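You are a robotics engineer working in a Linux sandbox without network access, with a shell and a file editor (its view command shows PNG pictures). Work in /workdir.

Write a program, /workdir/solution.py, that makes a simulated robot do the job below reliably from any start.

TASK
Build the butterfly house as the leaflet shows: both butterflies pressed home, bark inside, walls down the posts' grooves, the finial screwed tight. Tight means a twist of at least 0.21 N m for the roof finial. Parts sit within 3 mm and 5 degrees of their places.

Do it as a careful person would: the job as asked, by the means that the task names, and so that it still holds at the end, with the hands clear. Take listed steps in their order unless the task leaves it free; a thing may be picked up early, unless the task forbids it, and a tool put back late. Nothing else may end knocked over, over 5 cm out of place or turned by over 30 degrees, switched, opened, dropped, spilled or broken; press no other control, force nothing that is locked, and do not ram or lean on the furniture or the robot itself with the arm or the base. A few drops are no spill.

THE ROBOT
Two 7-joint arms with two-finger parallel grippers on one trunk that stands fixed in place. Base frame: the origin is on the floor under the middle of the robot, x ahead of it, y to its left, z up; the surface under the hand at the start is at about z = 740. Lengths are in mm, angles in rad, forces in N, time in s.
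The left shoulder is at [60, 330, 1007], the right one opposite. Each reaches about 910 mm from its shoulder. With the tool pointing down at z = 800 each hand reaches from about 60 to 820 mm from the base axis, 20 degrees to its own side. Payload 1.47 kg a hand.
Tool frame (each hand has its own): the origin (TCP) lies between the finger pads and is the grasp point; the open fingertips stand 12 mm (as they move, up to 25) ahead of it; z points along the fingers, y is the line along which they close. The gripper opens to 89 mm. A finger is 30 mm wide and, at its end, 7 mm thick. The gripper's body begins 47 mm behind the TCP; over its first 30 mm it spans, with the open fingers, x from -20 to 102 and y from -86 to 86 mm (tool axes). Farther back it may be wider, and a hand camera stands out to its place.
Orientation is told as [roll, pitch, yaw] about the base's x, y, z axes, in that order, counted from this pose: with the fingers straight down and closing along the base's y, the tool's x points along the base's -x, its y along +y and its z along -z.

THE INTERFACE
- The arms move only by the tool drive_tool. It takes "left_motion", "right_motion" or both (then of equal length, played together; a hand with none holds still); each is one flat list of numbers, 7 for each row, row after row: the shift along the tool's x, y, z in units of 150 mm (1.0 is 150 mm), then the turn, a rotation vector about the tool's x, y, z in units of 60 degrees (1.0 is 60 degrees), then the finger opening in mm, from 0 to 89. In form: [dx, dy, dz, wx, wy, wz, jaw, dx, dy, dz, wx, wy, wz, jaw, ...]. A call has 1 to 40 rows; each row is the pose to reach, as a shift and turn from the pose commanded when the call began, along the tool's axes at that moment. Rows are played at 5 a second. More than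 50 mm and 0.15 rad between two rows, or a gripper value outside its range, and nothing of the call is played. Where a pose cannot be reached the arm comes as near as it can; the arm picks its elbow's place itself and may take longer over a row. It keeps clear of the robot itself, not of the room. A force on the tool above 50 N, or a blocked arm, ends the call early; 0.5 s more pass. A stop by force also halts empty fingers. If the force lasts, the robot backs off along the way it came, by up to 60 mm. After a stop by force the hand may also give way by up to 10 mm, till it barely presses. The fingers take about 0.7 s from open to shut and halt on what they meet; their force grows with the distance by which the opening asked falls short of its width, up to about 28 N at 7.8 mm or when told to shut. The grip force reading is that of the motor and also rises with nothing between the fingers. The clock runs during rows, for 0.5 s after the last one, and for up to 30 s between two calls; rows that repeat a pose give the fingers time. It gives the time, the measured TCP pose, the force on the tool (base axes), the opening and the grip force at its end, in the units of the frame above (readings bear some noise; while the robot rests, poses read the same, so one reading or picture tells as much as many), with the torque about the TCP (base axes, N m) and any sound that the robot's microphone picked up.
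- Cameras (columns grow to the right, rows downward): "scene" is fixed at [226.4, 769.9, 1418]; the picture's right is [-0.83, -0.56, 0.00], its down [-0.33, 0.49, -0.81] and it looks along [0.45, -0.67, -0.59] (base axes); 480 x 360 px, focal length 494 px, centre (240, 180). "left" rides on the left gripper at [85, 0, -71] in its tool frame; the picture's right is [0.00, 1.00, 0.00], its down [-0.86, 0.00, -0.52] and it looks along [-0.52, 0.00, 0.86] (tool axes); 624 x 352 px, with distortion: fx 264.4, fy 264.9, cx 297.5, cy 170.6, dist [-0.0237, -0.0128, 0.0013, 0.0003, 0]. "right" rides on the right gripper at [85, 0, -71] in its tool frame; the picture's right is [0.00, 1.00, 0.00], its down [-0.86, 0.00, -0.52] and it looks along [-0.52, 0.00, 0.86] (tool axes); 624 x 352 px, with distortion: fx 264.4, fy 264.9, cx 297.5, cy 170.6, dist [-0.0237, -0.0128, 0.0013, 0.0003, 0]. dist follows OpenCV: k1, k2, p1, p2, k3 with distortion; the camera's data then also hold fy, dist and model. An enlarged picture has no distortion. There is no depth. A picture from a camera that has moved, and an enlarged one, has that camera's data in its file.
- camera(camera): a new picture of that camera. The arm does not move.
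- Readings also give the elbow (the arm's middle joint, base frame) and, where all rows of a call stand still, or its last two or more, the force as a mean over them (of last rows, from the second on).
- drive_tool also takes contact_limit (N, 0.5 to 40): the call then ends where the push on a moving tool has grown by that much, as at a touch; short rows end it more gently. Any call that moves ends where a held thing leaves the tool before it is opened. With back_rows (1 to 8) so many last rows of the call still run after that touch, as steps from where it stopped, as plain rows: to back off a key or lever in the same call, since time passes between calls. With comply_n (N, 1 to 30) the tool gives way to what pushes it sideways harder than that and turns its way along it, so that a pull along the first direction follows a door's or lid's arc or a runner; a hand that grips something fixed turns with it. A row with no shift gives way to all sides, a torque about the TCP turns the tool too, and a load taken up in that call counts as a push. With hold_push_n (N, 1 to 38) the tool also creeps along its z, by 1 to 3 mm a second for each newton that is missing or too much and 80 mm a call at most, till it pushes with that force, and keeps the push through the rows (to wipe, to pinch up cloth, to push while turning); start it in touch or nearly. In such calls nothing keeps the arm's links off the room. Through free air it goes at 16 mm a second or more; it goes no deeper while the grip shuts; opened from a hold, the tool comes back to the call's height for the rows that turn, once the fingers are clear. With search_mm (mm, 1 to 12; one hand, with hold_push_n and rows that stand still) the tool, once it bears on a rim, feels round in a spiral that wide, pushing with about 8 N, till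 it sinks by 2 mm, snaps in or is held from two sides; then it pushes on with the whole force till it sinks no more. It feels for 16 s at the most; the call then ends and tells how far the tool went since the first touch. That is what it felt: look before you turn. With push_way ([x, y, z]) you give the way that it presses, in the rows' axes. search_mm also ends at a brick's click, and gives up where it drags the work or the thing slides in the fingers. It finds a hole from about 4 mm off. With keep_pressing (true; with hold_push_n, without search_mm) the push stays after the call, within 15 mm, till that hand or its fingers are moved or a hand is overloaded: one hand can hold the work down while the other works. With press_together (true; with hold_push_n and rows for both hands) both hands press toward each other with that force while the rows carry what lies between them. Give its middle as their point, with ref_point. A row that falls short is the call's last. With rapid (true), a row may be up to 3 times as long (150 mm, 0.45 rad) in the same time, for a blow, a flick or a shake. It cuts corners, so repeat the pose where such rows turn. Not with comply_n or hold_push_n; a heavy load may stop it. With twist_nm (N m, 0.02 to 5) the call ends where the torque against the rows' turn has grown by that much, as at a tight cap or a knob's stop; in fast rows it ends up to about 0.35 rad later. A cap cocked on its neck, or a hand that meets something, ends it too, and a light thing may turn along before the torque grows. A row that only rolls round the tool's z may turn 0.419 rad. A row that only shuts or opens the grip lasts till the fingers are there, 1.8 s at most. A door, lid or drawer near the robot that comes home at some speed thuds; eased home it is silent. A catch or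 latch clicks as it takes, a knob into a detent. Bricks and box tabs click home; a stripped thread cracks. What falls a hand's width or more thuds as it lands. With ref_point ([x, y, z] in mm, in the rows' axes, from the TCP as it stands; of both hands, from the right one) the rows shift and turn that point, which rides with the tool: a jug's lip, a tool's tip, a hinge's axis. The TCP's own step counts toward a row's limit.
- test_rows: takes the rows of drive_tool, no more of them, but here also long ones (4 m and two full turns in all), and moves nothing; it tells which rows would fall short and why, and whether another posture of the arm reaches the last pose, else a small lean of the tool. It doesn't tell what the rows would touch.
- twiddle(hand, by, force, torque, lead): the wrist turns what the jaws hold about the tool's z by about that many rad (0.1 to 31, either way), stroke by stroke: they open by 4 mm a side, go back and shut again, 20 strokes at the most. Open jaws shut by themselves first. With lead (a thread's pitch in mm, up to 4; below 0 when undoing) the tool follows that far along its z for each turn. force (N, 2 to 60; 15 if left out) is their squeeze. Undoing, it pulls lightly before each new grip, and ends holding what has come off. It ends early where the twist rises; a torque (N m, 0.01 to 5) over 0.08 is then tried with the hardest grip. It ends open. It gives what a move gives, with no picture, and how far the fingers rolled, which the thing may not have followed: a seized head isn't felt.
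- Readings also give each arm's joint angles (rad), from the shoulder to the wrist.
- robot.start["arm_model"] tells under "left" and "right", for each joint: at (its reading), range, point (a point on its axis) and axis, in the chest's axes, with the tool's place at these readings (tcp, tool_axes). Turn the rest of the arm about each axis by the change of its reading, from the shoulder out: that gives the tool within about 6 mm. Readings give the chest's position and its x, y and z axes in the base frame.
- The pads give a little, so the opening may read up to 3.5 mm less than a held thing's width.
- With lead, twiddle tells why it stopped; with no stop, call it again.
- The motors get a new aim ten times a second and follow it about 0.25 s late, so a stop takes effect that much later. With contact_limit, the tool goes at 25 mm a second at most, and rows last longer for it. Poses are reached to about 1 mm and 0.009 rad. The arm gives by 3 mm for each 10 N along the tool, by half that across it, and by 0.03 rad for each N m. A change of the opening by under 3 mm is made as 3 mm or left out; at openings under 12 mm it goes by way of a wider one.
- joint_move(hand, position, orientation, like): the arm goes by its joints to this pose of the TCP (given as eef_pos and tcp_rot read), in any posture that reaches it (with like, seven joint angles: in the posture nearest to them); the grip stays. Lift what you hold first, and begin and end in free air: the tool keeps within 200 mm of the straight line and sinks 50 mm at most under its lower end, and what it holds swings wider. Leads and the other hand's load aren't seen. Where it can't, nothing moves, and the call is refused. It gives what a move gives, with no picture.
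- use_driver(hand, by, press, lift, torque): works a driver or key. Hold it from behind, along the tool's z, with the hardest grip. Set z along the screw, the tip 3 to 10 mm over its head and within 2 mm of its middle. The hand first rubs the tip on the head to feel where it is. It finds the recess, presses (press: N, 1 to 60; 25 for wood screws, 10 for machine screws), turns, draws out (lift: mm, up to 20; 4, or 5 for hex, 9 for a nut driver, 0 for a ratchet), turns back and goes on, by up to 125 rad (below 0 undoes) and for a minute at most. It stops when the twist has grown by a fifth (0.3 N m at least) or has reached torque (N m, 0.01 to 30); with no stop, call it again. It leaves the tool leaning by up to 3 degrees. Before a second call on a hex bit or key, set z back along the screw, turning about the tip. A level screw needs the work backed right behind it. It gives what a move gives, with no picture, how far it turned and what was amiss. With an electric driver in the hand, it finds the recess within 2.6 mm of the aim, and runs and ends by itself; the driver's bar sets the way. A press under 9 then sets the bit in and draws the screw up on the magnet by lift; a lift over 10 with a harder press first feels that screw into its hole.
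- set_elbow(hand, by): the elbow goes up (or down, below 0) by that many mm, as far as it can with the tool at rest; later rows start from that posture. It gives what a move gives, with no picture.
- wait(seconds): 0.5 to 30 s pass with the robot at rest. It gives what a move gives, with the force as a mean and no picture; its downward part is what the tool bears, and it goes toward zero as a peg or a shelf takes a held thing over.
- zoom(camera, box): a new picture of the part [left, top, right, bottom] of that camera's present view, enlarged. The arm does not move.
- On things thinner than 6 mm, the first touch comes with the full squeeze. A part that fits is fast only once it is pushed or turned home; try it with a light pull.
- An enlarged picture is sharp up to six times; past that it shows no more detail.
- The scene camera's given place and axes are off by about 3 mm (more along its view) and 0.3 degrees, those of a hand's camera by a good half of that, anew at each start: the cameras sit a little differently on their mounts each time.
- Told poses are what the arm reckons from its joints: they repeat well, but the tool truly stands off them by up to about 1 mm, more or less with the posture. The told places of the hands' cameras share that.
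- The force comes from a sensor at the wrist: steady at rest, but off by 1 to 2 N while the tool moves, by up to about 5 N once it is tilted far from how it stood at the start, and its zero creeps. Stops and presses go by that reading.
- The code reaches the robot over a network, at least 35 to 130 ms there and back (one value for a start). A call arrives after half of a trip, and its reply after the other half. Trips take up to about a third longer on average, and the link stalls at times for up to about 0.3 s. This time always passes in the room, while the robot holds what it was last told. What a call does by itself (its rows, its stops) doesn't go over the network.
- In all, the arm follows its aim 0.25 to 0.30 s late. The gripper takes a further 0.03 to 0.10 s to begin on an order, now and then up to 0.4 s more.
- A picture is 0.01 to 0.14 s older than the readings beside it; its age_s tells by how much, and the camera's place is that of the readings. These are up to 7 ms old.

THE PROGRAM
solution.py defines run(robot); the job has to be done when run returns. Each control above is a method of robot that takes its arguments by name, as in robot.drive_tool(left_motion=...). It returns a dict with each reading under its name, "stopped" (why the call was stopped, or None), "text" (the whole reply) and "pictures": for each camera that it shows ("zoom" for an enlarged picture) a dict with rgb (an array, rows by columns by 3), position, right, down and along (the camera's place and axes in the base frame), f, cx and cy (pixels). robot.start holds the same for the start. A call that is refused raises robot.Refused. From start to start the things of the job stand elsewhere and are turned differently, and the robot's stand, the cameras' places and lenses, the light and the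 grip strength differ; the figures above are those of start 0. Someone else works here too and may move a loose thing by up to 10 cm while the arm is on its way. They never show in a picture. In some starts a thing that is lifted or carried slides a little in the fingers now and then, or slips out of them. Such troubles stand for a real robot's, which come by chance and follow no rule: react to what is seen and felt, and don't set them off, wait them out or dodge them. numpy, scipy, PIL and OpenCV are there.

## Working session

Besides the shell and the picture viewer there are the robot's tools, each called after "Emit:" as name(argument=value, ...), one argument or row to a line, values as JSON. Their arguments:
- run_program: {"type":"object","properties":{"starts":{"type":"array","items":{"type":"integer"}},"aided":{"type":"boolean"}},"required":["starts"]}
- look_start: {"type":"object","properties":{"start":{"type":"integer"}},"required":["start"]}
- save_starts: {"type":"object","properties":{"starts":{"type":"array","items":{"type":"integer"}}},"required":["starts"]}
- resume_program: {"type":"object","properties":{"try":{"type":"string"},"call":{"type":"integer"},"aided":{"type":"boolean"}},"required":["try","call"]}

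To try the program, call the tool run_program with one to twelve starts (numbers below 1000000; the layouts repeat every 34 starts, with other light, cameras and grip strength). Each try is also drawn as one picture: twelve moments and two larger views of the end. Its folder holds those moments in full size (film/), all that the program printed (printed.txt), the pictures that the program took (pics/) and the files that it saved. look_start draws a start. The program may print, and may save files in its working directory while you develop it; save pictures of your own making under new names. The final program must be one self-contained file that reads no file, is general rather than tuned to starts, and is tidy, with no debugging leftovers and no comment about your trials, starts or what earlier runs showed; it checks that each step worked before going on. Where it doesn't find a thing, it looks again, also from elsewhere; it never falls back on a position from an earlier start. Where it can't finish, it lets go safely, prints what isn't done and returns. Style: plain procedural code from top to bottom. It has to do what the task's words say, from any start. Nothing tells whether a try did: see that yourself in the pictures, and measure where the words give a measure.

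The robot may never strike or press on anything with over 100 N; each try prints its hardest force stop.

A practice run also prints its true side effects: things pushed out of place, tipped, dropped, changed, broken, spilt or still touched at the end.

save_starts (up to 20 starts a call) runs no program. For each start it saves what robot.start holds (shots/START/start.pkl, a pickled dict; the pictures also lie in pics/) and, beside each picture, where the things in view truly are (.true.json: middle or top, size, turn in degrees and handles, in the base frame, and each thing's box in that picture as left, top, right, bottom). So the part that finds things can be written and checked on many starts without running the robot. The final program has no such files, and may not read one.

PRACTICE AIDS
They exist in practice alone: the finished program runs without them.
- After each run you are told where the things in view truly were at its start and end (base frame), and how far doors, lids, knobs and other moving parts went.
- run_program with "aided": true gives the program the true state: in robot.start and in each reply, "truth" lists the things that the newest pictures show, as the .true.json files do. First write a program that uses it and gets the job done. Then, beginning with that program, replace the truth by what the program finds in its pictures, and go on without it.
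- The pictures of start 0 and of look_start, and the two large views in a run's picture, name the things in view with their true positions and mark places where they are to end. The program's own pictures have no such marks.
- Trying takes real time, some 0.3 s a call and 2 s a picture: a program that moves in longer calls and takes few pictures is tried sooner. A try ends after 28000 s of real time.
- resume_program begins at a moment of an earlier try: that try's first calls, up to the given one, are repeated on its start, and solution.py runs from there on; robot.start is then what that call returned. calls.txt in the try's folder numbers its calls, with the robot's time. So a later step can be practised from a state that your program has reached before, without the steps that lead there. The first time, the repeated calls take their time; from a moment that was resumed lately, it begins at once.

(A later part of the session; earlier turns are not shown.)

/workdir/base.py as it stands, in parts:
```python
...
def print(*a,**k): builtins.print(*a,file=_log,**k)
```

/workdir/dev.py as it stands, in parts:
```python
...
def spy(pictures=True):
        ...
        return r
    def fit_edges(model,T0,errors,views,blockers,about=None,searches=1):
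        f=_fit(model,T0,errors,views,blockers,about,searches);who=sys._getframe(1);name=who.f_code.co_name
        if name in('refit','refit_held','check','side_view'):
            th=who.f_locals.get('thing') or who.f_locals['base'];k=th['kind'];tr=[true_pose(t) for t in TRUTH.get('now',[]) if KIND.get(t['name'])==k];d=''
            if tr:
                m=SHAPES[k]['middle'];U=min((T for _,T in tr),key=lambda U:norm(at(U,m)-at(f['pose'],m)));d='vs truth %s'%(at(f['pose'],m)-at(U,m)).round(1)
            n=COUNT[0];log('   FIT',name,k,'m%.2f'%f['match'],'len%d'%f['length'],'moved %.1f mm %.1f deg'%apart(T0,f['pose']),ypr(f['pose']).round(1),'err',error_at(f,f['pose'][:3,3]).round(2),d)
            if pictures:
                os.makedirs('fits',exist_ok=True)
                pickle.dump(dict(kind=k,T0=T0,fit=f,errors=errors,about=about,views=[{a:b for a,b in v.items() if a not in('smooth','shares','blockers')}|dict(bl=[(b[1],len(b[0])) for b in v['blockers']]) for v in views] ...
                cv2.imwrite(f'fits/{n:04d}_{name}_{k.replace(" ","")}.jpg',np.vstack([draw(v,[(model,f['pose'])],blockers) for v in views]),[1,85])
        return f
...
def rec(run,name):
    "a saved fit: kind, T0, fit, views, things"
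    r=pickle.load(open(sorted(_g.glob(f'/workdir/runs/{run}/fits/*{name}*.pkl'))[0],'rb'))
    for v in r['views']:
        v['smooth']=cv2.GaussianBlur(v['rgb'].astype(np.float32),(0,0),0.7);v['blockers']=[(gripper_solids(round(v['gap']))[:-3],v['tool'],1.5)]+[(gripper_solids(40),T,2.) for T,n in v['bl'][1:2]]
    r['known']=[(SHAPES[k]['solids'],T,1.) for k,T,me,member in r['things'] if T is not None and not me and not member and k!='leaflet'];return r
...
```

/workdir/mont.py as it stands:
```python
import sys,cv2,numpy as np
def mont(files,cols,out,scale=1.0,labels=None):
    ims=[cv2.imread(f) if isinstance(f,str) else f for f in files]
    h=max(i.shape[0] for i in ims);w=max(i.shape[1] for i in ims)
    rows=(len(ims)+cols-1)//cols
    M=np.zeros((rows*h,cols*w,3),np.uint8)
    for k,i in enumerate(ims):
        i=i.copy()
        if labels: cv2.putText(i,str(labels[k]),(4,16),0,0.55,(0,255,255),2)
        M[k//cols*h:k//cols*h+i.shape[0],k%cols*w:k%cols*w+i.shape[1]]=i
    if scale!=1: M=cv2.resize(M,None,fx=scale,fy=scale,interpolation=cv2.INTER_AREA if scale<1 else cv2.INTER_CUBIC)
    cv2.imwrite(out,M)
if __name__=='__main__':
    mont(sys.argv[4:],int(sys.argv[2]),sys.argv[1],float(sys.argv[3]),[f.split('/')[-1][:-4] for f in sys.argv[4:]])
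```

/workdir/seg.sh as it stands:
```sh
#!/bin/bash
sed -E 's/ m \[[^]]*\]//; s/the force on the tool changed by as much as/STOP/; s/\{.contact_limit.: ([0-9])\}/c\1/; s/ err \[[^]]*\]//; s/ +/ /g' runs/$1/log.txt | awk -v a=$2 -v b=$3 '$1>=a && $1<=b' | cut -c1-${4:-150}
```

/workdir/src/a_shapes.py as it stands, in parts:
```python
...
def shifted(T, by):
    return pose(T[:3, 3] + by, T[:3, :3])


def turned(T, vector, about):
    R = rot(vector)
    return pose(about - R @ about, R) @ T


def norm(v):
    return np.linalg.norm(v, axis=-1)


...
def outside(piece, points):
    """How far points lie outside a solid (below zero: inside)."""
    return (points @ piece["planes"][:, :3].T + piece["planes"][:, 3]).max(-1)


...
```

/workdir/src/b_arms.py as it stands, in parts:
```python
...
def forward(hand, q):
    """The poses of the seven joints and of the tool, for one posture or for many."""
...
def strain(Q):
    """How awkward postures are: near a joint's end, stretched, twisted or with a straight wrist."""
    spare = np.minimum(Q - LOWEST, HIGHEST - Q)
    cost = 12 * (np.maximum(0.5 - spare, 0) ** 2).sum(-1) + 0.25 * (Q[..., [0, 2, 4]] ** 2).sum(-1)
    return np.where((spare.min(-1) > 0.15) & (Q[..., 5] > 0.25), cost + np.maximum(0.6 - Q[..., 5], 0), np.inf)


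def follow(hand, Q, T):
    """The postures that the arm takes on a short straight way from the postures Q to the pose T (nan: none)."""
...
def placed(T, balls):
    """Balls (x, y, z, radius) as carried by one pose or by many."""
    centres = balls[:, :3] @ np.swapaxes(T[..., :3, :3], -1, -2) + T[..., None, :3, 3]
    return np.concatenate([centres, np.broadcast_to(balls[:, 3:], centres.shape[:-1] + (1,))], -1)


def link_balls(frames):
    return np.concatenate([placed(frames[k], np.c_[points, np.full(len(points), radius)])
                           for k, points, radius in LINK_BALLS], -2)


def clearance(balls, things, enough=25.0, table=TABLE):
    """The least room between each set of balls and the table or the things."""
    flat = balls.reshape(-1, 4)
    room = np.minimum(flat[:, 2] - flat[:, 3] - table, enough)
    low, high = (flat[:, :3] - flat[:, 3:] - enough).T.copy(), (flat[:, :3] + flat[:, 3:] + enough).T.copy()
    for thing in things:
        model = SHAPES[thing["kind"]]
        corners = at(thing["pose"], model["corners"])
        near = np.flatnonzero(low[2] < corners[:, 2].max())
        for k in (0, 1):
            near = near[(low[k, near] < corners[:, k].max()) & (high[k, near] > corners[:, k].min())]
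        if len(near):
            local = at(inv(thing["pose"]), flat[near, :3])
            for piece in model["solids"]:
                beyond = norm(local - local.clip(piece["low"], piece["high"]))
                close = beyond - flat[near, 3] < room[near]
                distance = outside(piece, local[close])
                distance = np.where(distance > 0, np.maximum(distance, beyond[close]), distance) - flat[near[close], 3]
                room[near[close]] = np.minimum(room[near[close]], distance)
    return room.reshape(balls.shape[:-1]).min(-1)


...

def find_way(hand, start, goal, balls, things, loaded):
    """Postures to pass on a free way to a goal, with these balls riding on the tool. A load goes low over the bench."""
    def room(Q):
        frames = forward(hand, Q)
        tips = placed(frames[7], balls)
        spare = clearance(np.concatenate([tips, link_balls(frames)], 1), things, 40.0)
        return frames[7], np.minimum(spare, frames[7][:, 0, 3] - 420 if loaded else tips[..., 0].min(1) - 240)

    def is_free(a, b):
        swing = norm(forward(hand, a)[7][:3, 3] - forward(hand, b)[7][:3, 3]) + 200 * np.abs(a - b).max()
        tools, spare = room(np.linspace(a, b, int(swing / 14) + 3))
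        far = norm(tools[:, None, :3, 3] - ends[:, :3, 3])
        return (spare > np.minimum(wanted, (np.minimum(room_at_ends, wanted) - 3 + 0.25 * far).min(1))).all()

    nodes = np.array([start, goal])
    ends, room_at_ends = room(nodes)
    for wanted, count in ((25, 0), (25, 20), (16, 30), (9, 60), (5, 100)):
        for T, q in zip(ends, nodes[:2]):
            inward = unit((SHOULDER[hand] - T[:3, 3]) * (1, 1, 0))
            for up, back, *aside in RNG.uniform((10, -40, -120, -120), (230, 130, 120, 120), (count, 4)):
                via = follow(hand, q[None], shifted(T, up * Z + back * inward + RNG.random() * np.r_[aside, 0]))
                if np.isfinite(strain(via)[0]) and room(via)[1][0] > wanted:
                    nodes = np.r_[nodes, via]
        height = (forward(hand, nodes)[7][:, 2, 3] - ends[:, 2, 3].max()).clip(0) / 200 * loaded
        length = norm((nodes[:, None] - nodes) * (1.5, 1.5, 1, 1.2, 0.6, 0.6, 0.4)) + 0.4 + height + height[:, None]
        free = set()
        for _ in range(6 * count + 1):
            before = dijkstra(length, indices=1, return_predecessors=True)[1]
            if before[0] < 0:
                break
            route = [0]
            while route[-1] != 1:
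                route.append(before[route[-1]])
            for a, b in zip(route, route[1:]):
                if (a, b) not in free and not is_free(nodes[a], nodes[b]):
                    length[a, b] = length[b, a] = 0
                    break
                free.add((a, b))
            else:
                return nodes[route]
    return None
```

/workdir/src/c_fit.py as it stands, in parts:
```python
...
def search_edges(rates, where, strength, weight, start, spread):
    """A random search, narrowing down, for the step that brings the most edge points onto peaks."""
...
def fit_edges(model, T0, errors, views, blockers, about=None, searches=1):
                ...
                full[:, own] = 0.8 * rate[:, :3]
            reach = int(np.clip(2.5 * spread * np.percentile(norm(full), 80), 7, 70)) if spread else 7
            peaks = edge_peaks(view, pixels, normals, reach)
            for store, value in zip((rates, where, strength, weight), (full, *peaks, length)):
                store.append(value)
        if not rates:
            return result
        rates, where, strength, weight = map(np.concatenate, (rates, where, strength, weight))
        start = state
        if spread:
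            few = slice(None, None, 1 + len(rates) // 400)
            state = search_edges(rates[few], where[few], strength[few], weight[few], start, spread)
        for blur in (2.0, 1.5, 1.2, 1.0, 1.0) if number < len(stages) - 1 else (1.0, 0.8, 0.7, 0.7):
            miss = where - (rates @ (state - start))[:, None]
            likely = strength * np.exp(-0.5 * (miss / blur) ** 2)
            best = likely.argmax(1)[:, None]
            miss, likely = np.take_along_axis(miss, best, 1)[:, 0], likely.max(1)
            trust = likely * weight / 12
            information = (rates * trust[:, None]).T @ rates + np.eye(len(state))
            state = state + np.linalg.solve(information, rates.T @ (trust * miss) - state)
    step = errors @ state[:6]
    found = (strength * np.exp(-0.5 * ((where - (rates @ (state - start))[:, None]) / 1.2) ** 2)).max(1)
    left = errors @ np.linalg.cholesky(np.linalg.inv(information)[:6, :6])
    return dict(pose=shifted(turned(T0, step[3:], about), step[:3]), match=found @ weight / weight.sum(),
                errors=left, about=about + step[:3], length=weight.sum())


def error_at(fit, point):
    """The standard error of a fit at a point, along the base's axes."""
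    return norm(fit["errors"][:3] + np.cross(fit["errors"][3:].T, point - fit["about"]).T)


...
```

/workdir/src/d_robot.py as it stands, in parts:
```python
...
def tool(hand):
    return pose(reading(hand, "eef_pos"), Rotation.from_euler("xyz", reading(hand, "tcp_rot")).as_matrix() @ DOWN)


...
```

```bash
cd /workdir; ./seg.sh 016_start4 446 472 150 | grep -v wait; echo; ./seg.sh 016_start4 553 567 150| grep -v wait;  echo; ./seg.sh 016_start4 590 602 150| grep -v wait
```

```text
 446.3 FIT refit post m0.94 len1579 moved 0.7 mm 0.1 deg [478.4 257. 748.9 154. 0. 0.1] vs truth [-0.5 0.2 0.4]
 447.4 #366 drive l at [478.8 257.4 940.1] gap 34.0 f [0.2, 0.4, 0.0] 
 449.4 #367 drive c5 l at [478.6 257.3 904.6] gap 34.0 f [0.2, 0.4, 0.3] 
 450.4 #368 drive l at [478.6 257.3 904.8] gap 20.1 f [0.0, 0.4, 0.6] 
 451.6 #369 drive l at [478.5 257.4 940.5] gap 20.1 f [0.6, 0.1, -0.2] 
 451.6 took
 453.3 #370 joint l at [575.9 70.2 934.5] gap 20.1 f [0.2, 0.5, -0.2] 
 454.3 FIT refit floor m0.63 len8290 moved 2.4 mm 0.4 deg [530.1 24. 737. 90.3 0. 0.7] vs truth [-0.5 -0.8 -3.4]
 454.3 FIT refit floor m0.63 len8297 moved 2.4 mm 0.4 deg [530. 24. 737. 90.3 0. 0.7] vs truth [-0.5 -0.8 -3.4]
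 454.3 FIT side_view floor m0.69 len6609 moved 5.8 mm 0.6 deg [533.9 28.2 738.2 90.3 -0. 0.1] vs truth [ 2.1 3.3 -1.9]
 454.3 FIT refit_held post m0.69 len1817 moved 2.0 mm 2.5 deg [ 574.7 71.8 777.8 -177.5 -0.5 -0.9] vs truth [-0.5 -0.4 19.2]
 454.3 FIT refit_held post m0.80 len1923 moved 16.6 mm 2.6 deg [ 574.5 72.7 761.9 -177.7 -0.5 -1.5] vs truth [-0.7 -0.3 3.3]
 456.3 #376 drive l at [576.6 71.4 939.3] gap 20.1 f [0.3, 0.3, -0.4] 
 457.4 FIT refit floor m0.64 len7995 moved 0.3 mm 0.1 deg [530.1 24.1 736.8 90.3 0. 0.7] vs truth [-0.4 -0.7 -3.6]
 457.4 FIT refit floor m0.64 len8035 moved 0.3 mm 0.1 deg [530.1 24.1 736.8 90.3 0. 0.7] vs truth [-0.4 -0.7 -3.6]
 457.4 FIT side_view floor m0.68 len6853 moved 6.4 mm 0.4 deg [534. 29.1 737.7 90.2 -0. 0.2] vs truth [ 2.5 4.2 -2.5]
 457.4 FIT refit_held post m0.78 len1765 moved 0.6 mm 0.3 deg [ 574.8 70.1 766.5 -179.6 -0.6 -0.2] vs truth [-0.3 -0.2 2. ]
 459.1 #382 drive l at [577.6 72.3 932.4] gap 20.1 f [0.9, 1.3, 1.1] 
 461.1 #384 drive l at [577.1 72. 930.7] gap 20.1 f [0.9, 1.2, -0.6] 
 464.2 #386 drive c3 l at [577. 70.5 924.2] gap 20.1 f [0.2, 0.6, -0.1] 
 465.5 #387 drive c4 l at [577.1 70.5 923.9] gap 20.1 f [0.2, 0.6, 0.2] STOP 
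 467.1 #388 drive {'hold_push_n': 8} l at [577.5 70. 924. ] gap 20.1 f [-1.2, 0.5, 7.0] 
 468.7 #389 drive {'hold_push_n': 8} l at [577.8 70. 924. ] gap 20.1 f [-1.4, 0.5, 7.0] 
 470.3 #390 drive {'hold_push_n': 8} l at [577.6 69.7 924. ] gap 20.1 f [-1.0, 0.8, 7.1] 
 470.3 LEFT False [ 1.4 -1.9 5.9] floor drop 0
 471.5 #391 drive l at [576.3 72.6 943.3] gap 20.1 f [0.4, 0.2, -0.1] 
 471.5 TROUBLE the post would not go in

 553.2 #482 drive l at [577.2 69.4 915.9] gap 20.1 f [0.4, 0.7, 0.1] 
 556.6 #484 drive c3 l at [578.1 69.6 906.7] gap 20.1 f [0.2, 0.8, 0.2] 
 558.2 #485 drive c4 l at [578. 69.6 905.2] gap 20.1 f [0.4, 0.5, 0.9] STOP 
 559.8 #486 drive {'hold_push_n': 8} l at [578.8 69.2 905.3] gap 20.1 f [-1.8, 1.6, 8.2] 
 561.4 #487 drive {'hold_push_n': 8} l at [578.8 68.9 905.3] gap 20.1 f [-1.5, 2.0, 8.2] 
 563.0 #488 drive {'hold_push_n': 8} l at [578.7 69.4 905.3] gap 20.1 f [-1.4, 1.5, 7.8] 
 563.0 LEFT False [ 0.9 -0.5 4. ] floor drop 0
 564.3 #489 drive l at [577.1 69.3 927.8] gap 20.1 f [0.2, 0.5, 0.0] 
 564.3 TROUBLE the post would not go in
 565.6 #490 joint l at [ 549.4 138.1 1038.1] gap 20.1 f [0.4, 0.5, 0.1] 
 566.9 #491 joint l at [ 560.3 210. 1010.3] gap 0.0 f [1.3, 2.7, 1.4] the held thing left the tool; the commanded {'heard': 'thud, thud'}
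 566.9 TROUBLE the arm stopped on its way: stopped (left hand): the held thing left the tool; the commanded pose is now the measured one
 566.9 NOTE lost post

 590.0 #509 drive l at [476.8 258.2 940.4] gap 34.0 f [0.3, 0.5, 0.4] 
 592.0 #510 drive c5 l at [477.7 257.4 905.6] gap 34.0 f [0.1, 0.7, 0.2] 
 593.0 #511 drive l at [477.6 257.6 905.5] gap 20.1 f [0.2, 0.4, 0.4] 
 594.2 #512 drive l at [477.1 257.6 940.6] gap 20.1 f [0.4, 0.3, 0.1] 
 594.2 took
 595.5 #513 joint l at [ 485.6 253.1 1034.7] gap 20.1 f [0.2, 0.4, -0.2] 
 597.7 #514 joint l at [ 526.8 199.7 1006.9] gap 20.1 f [0.5, 0.2, 0.4] 
 599.9 #515 joint l at [558. 136.2 972.3] gap 20.1 f [0.4, 0.5, 0.2] 
 601.3 #516 joint l at [562.4 123. 963.3] gap 0.0 f [0.0, -0.3, -0.7] the held thing left the tool; the commanded 
 601.3 TROUBLE the arm stopped on its way: stopped (left hand): the held thing left the tool; the commanded pose is now the measured one
 601.3 NOTE lost post
```

```bash
cd /workdir
python3 - <<'E'
def sub(f,a,b):
    s=open(f).read();assert s.count(a)==1,(f,a,s.count(a));open(f,'w').write(s.replace(a,b))
f='src/b_arms.py'
sub(f,'''                beyond = norm(local - local.clip(piece["low"], piece["high"]))
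                close = beyond - flat[near, 3] < room[near]
                distance = outside(piece, local[close])
                distance = np.where(distance > 0, np.maximum(distance, beyond[close]), distance) - flat[near[close], 3]
''','''                radius = flat[near, 3] + 6 * (np.sort(piece["high"] - piece["low"])[1] < 7)
                beyond = norm(local - local.clip(piece["low"], piece["high"]))
                close = beyond - radius < room[near]
                distance = outside(piece, local[close])
                distance = np.where(distance > 0, np.maximum(distance, beyond[close]), distance) - radius[close]
''')
sub(f,'''"""The least room between each set of balls and the table or the things."""''','''"""The least room between each set of balls and the table or the things. The thin rod counts as thicker."""''')
s=open(f).read()
i=s.index('def find_way(')
s=s[:i]+'''def find_way(hand, start, goal, balls, things, loaded):
    """Postures to pass on a free way to a goal, with these balls riding on the tool. A load goes low over the bench."""
    def room(Q):
        frames = forward(hand, Q)
        tips = placed(frames[7], balls)
        spare = clearance(np.concatenate([tips, link_balls(frames)], 1), things, 40.0)
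        return frames[7], np.minimum(spare, frames[7][:, 0, 3] - 430 if loaded else tips[..., 0].min(1) - 240)

    def is_free(a, b):
        swing = norm(forward(hand, a)[7][:3, 3] - forward(hand, b)[7][:3, 3]) + 200 * np.abs(a - b).max()
        tools, spare = room(np.linspace(a, b, int(swing / 14) + 3))
        far = norm(tools[:, None, :3, 3] - ends[:, :3, 3])
        return (spare > np.minimum(wanted, (np.minimum(room_at_ends, wanted) - 3 + wanted / 120 * far).min(1))).all()

    nodes = np.array([start, goal])
    ends, room_at_ends = room(nodes)
    for wanted, count in ((25, 0), (25, 30), (16, 30), (9, 60), (4, 100)):
        for T, q in zip(ends, nodes[:2]):
            for k in range(count):
                aside = RNG.normal(size=3) * (60, 60, 0) * (k % 3) - RNG.uniform(0, 80) * T[:3, 2] * (k % 2)
                via = follow(hand, q[None], shifted(T, 220 * RNG.random() ** 2 * Z + aside))
                if np.isfinite(strain(via)[0]) and room(via)[1][0] > wanted:
                    nodes = np.r_[nodes, via]
        height = (forward(hand, nodes)[7][:, 2, 3] - ends[:, 2, 3].max()).clip(0) / 120 * loaded
        length = norm((nodes[:, None] - nodes) * (1.5, 1.5, 1, 1.2, 0.6, 0.6, 0.4)) + 0.4 + height + height[:, None]
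        free = set()
        for _ in range(10 * count + 1):
            before = dijkstra(length, indices=1, return_predecessors=True)[1]
            if before[0] < 0:
                break
            route = [0]
            while route[-1] != 1:
                route.append(before[route[-1]])
            for a, b in zip(route, route[1:]):
                if (a, b) not in free and not is_free(nodes[a], nodes[b]):
                    length[a, b] = length[b, a] = 0
                    break
                free.add((a, b))
            else:
                return nodes[route]
    return None
'''
open(f,'w').write(s)

f='src/c_fit.py'
sub(f,'''def fit_edges(''','''def settle(rates, where, strength, weight, start, states, blurs):
    """Draws each state's edge points onto their nearest peaks. Returns the states, their information and their matches."""
    for blur in blurs:
        miss = where - ((states - start) @ rates.T)[..., None]
        likely = strength * np.exp(-0.5 * (miss / blur) ** 2)
        miss = np.take_along_axis(miss, likely.argmax(2)[..., None], 2)[..., 0]
        trust = likely.max(2) * weight / 12
        information = (trust[:, None] * rates.T) @ rates + np.eye(len(start))
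        states = states + np.linalg.solve(information, ((trust * miss) @ rates - states)[..., None])[..., 0]
    miss = where - ((states - start) @ rates.T)[..., None]
    return states, information, (strength * np.exp(-0.5 * (miss / 1.2) ** 2)).max(2) @ weight / weight.sum()


def hop(rates, where, strength, weight, start, centre):
    """The best of the states that are met along the least certain directions."""
    loose = np.linalg.eigh((rates.T * weight) @ rates)[1][:, :2].T
    tries = np.r_[[start], centre + np.multiply.outer(np.linspace(-2.4, 2.4, 21), loose).reshape(-1, len(start))]
    states, _, matches = settle(rates, where, strength, weight, start, tries, (4, 2.5, 1.5, 1.2))
    return states[(matches - 0.004 * (states ** 2).sum(1)).argmax()]


def fit_edges(''')
s=open(f).read()
i=s.index('        start = state\n        if spread:');j=s.index('def error_at(')
s=s[:i]+'''        start = state
        if spread:
            few = [values[::1 + len(rates) // 400] for values in (rates, where, strength, weight)]
            state = hop(*few, start, search_edges(*few, start, spread))
        blurs = (2.0, 1.5, 1.2, 1.0) if number < len(stages) - 1 else (1.0, 0.8, 0.7, 0.7)
        (state,), (information,), (match,) = settle(rates, where, strength, weight, start, state[None], blurs)
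    step = errors @ state[:6]
    left = errors @ np.linalg.cholesky(np.linalg.inv(information)[:6, :6])
    return dict(pose=shifted(turned(T0, step[3:], about), step[:3]), match=match, errors=left, about=about + step[:3],
                length=weight.sum())


'''+s[j:]
open(f,'w').write(s)
E
cat > t14.py <<'E'
"re-run saved held fits"
from dev import *
for run in sys.argv[1:]:
  for f in sorted(_g.glob(f'runs/{run}/fits/*refit_held*.pkl')) if (_g:=dev._g if 0 else __import__('glob')) else 0:
    r=rec(run,os.path.basename(f)[:-4]);k=r['kind']
    if k not in('bark','post'): continue
    U=r['views'][0]['tool'];axes=np.kron(np.eye(2),U[:3,:3]);o=[];t0=time.time()
    for w in(1,4):
        e=axes@np.diag([1.5*w,1,1.5*w,.7*DEG,2*w*DEG,1.5*DEG]);g=fit_edges(SHAPES[k],r['T0'],e,r['views'],r['known'],at(U,(0,0,14)),2);o.append('%.2f %s'%(g['match'],(g['pose']-r['fit']['pose'])[:3,3].round(1)))
    print(os.path.basename(f)[:4],k,len(r['views']),'old %.2f'%r['fit']['match'],*o,'%.1fs'%(time.time()-t0))
E
OMP_NUM_THREADS=1 python3 t14.py 016_start2 016_start4 | head -48
```

```text
0264 bark 3 old 0.72 0.72 [-0.  0. -0.] 0.72 [-0.  0. -0.] 0.3s
0270 bark 3 old 0.71 0.71 [ 0. -0. -0.] 0.71 [ 0.  0. -0.] 0.4s
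0299 bark 3 old 0.85 0.85 [-0. -0.  0.] 0.85 [-0. -0. -0.] 0.4s
0305 bark 3 old 0.81 0.81 [ 0. -0. -0.] 0.80 [-0.4  1.7  0.9] 0.2s
0324 bark 3 old 0.79 0.79 [ 0. -0. -0.] 0.79 [-0.  0.  0.] 0.4s
0330 bark 3 old 0.80 0.80 [-0.  0.  0.] 0.80 [-0.  0.  0.] 0.4s
0362 bark 3 old 0.73 0.37 [-1.   6.8 -2.1] 0.74 [ 0.  -0.2  0.1] 0.4s
0370 bark 3 old 0.70 0.69 [-0.1  0.3  0.7] 0.70 [ 0.  0. -0.] 0.4s
0376 bark 3 old 0.68 0.67 [ 0. -0. -0.] 0.67 [ 0. -0. -0.] 0.4s
0404 bark 3 old 0.81 0.82 [ 0.  -0.1  0. ] 0.78 [-0.4 -0.   0. ] 0.4s
0414 bark 3 old 0.77 0.77 [0.3 0.  0.1] 0.77 [0.3 0.  0.1] 0.6s
0420 bark 3 old 0.81 0.72 [-0.6  8.5 -0.2] 0.80 [-0. -0. -0.] 0.4s
0426 bark 3 old 0.78 0.78 [-0.  0.  0.] 0.78 [ 0.  -0.  -0.1] 0.4s
0455 bark 3 old 0.78 0.78 [-0.  0. -0.] 0.78 [-0.5  2.3 -0.9] 0.5s
0465 bark 3 old 0.71 0.74 [-0.1 -0.   0. ] 0.74 [-0.1 -0.   0. ] 0.4s
0471 bark 3 old 0.73 0.73 [ 0.  0. -0.] 0.73 [ 0.  0. -0.] 0.4s
0528 bark 3 old 0.71 0.71 [ 0. -0. -0.] 0.71 [-0.  0.  0.] 0.4s
0534 bark 3 old 0.71 0.71 [ 0. -0. -0.] 0.71 [ 0. -0.  0.] 0.4s
0594 bark 3 old 0.71 0.71 [-0. -0.  0.] 0.71 [-0. -0.  0.] 0.5s
0600 bark 3 old 0.75 0.75 [ 0.  0. -0.] 0.75 [-0. -0. -0.] 0.5s
0646 bark 3 old 0.79 0.80 [ 0.2 -2.8  0.7] 0.81 [-0.5  0.5 -0.1] 0.4s
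0656 bark 3 old 0.79 0.73 [-0.3  2.4  0.5] 0.77 [-0.5  4.1  0.8] 0.5s
0662 bark 3 old 0.79 0.79 [-0.   0.   0.2] 0.79 [-0.   0.   0.2] 0.5s
0694 bark 3 old 0.78 0.78 [ 0. -0. -0.] 0.80 [-0.3  0.1 -0.1] 0.4s
0704 bark 3 old 0.72 0.72 [-0. -0. -0.] 0.72 [-0. -0.  0.] 0.4s
0710 bark 3 old 0.72 0.72 [-0.  0.  0.] 0.72 [-0.  0.  0.] 0.4s
0772 bark 3 old 0.66 0.66 [-0.  -0.   0.1] 0.66 [-0.  0. -0.] 0.4s
0778 bark 3 old 0.74 0.74 [ 0.  0. -0.] 0.74 [ 0.  0. -0.] 0.4s
0810 bark 3 old 0.85 0.85 [-0.  0. -0.] 0.82 [ 0.4  0.1 -0.1] 0.3s
0818 bark 3 old 0.71 0.71 [-0.  0. -0.] 0.71 [-0. -0.  0.] 0.4s
0824 bark 3 old 0.69 0.69 [-0. -0.  0.] 0.69 [ 0.  0. -0.] 0.4s
0852 bark 3 old 0.85 0.85 [-0.6  0.6 -0.2] 0.84 [-0.6  0.4 -0.1] 0.4s
0861 bark 3 old 0.81 0.81 [ 0. -0. -0.] 0.81 [-0.  0.  0.] 0.4s
0867 bark 3 old 0.82 0.82 [ 0.  0. -0.] 0.82 [ 0.  0. -0.] 0.5s
0896 bark 3 old 0.81 0.81 [-0.6  3.1 -1. ] 0.81 [-0.6  3.1 -1. ] 0.6s
0230 bark 3 old 0.78 0.78 [0. 0. 0.] 0.78 [ 0. -0.  0.] 0.4s
0238 bark 3 old 0.69 0.69 [-0.  0.  0.] 0.69 [-0. -0. -0.] 0.4s
0271 bark 3 old 0.79 0.79 [ 0.  0. -0.] 0.79 [0. 0. 0.] 0.4s
0277 bark 3 old 0.80 0.80 [ 0.  0. -0.] 0.78 [ 0.   0.3 -0.1] 0.4s
0305 bark 3 old 0.80 0.81 [0. 0. 0.] 0.81 [0. 0. 0.] 0.4s
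0311 bark 3 old 0.81 0.80 [-0.  0.  0.] 0.80 [-0. -0. -0.] 0.3s
0342 post 3 old 0.84 0.84 [ 0. -0.  0.] 0.84 [ 0. -0. -0.] 0.4s
0348 post 3 old 0.87 0.87 [ 0. -0. -0.] 0.87 [0. 0. 0.] 0.3s
0375 post 3 old 0.80 0.69 [ 0.2 -1.1 14.2] 0.74 [ 0.1 -0.6  9.3] 0.4s
0381 post 3 old 0.78 0.87 [-0.1 -1.  -2.5] 0.87 [-0.1 -1.  -2.6] 0.3s
0399 post 3 old 0.85 0.85 [0. 0. 0.] 0.85 [-0.  0. -0.] 0.3s
0405 post 3 old 0.86 0.86 [-0. -0.  0.] 0.86 [ 0. -0.  0.] 0.3s
0437 post 3 old 0.89 0.89 [-0.  0. -0.] 0.89 [-0.  0.  0.] 0.5s
```

```bash
cd /workdir && ls -la . src && wc -l src/*.py
```

```text
.:
total 160
drwxr-xr-x  9 agent agent  4096 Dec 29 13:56 .
drwxr-xr-x 22 root  root   4096 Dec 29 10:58 ..
drwxr-xr-x  2 agent agent  4096 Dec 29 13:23 __pycache__
-rw-r--r--  1 agent agent  3743 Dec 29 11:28 base.py
-rw-r--r--  1 agent agent 12043 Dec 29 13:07 dev.py
-rw-r--r--  1 agent agent  2679 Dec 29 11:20 kin.py
-rw-r--r--  1 agent agent   703 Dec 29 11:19 kin0.py
-rw-r--r--  1 agent agent  1438 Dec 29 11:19 lay.py
-rw-r--r--  1 agent agent  3679 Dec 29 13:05 mock.py
-rw-r--r--  1 agent agent   766 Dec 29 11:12 mont.py
-rw-r--r--  1 agent agent  1178 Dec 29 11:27 ortho.py
drwxr-xr-x  2 agent agent  4096 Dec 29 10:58 pics
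-rw-r--r--  1 agent agent  1283 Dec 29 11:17 probe.py
drwxr-xr-x 34 agent agent  4096 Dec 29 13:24 runs
-rwxr-xr-x  1 agent agent   233 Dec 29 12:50 seg.sh
drwxr-xr-x 36 agent agent  4096 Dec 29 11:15 shots
-rwxr-xr-x  1 agent agent   192 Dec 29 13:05 show.sh
-rw-r--r--  1 agent agent   513 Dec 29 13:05 smoke.py
-rw-r--r--  1 agent agent   350 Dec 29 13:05 solution.py
drwxr-xr-x  2 agent agent  4096 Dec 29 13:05 src
drwxr-xr-x  3 agent agent  4096 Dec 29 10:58 start0
-rw-r--r--  1 agent agent  1582 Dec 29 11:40 t1.py
-rw-r--r--  1 agent agent  1011 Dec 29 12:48 t10.py
-rw-r--r--  1 agent agent  1547 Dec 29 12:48 t11.py
-rw-r--r--  1 agent agent   494 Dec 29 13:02 t12.py
-rw-r--r--  1 agent agent   805 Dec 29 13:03 t13.py
-rw-r--r--  1 agent agent   700 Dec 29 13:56 t14.py
-rw-r--r--  1 agent agent  1118 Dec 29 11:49 t2.py
-rw-r--r--  1 agent agent  1291 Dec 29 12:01 t3.py
-rw-r--r--  1 agent agent  1806 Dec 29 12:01 t4.py
-rw-r--r--  1 agent agent   775 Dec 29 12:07 t5.py
-rw-r--r--  1 agent agent  1002 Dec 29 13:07 t6.py
-rw-r--r--  1 agent agent   794 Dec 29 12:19 t7.py
-rw-r--r--  1 agent agent  2719 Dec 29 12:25 t8.py
-rw-r--r--  1 agent agent  1793 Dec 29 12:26 t9.py
drwxr-xr-x  4 agent agent  4096 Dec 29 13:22 tmp
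-rw-r--r--  1 agent agent   914 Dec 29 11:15 truths.py

src:
total 100
drwxr-xr-x 2 agent agent  4096 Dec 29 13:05 .
drwxr-xr-x 9 agent agent  4096 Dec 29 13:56 ..
-rw-r--r-- 1 agent agent 11338 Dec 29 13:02 a_shapes.py
-rw-r--r-- 1 agent agent 10741 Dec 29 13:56 b_arms.py
-rw-r--r-- 1 agent agent 10342 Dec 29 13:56 c_fit.py
-rw-r--r-- 1 agent agent  7003 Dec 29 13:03 d_robot.py
-rw-r--r-- 1 agent agent 14036 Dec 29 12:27 e_find.py
-rw-r--r-- 1 agent agent  9723 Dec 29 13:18 f_plan.py
-rw-r--r-- 1 agent agent 12269 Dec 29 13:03 g_hands.py
-rw-r--r-- 1 agent agent  7283 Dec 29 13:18 h_build.py
  241 src/a_shapes.py
  216 src/b_arms.py
  184 src/c_fit.py
  166 src/d_robot.py
  262 src/e_find.py
  189 src/f_plan.py
  282 src/g_hands.py
  179 src/h_build.py
 1719 total
```

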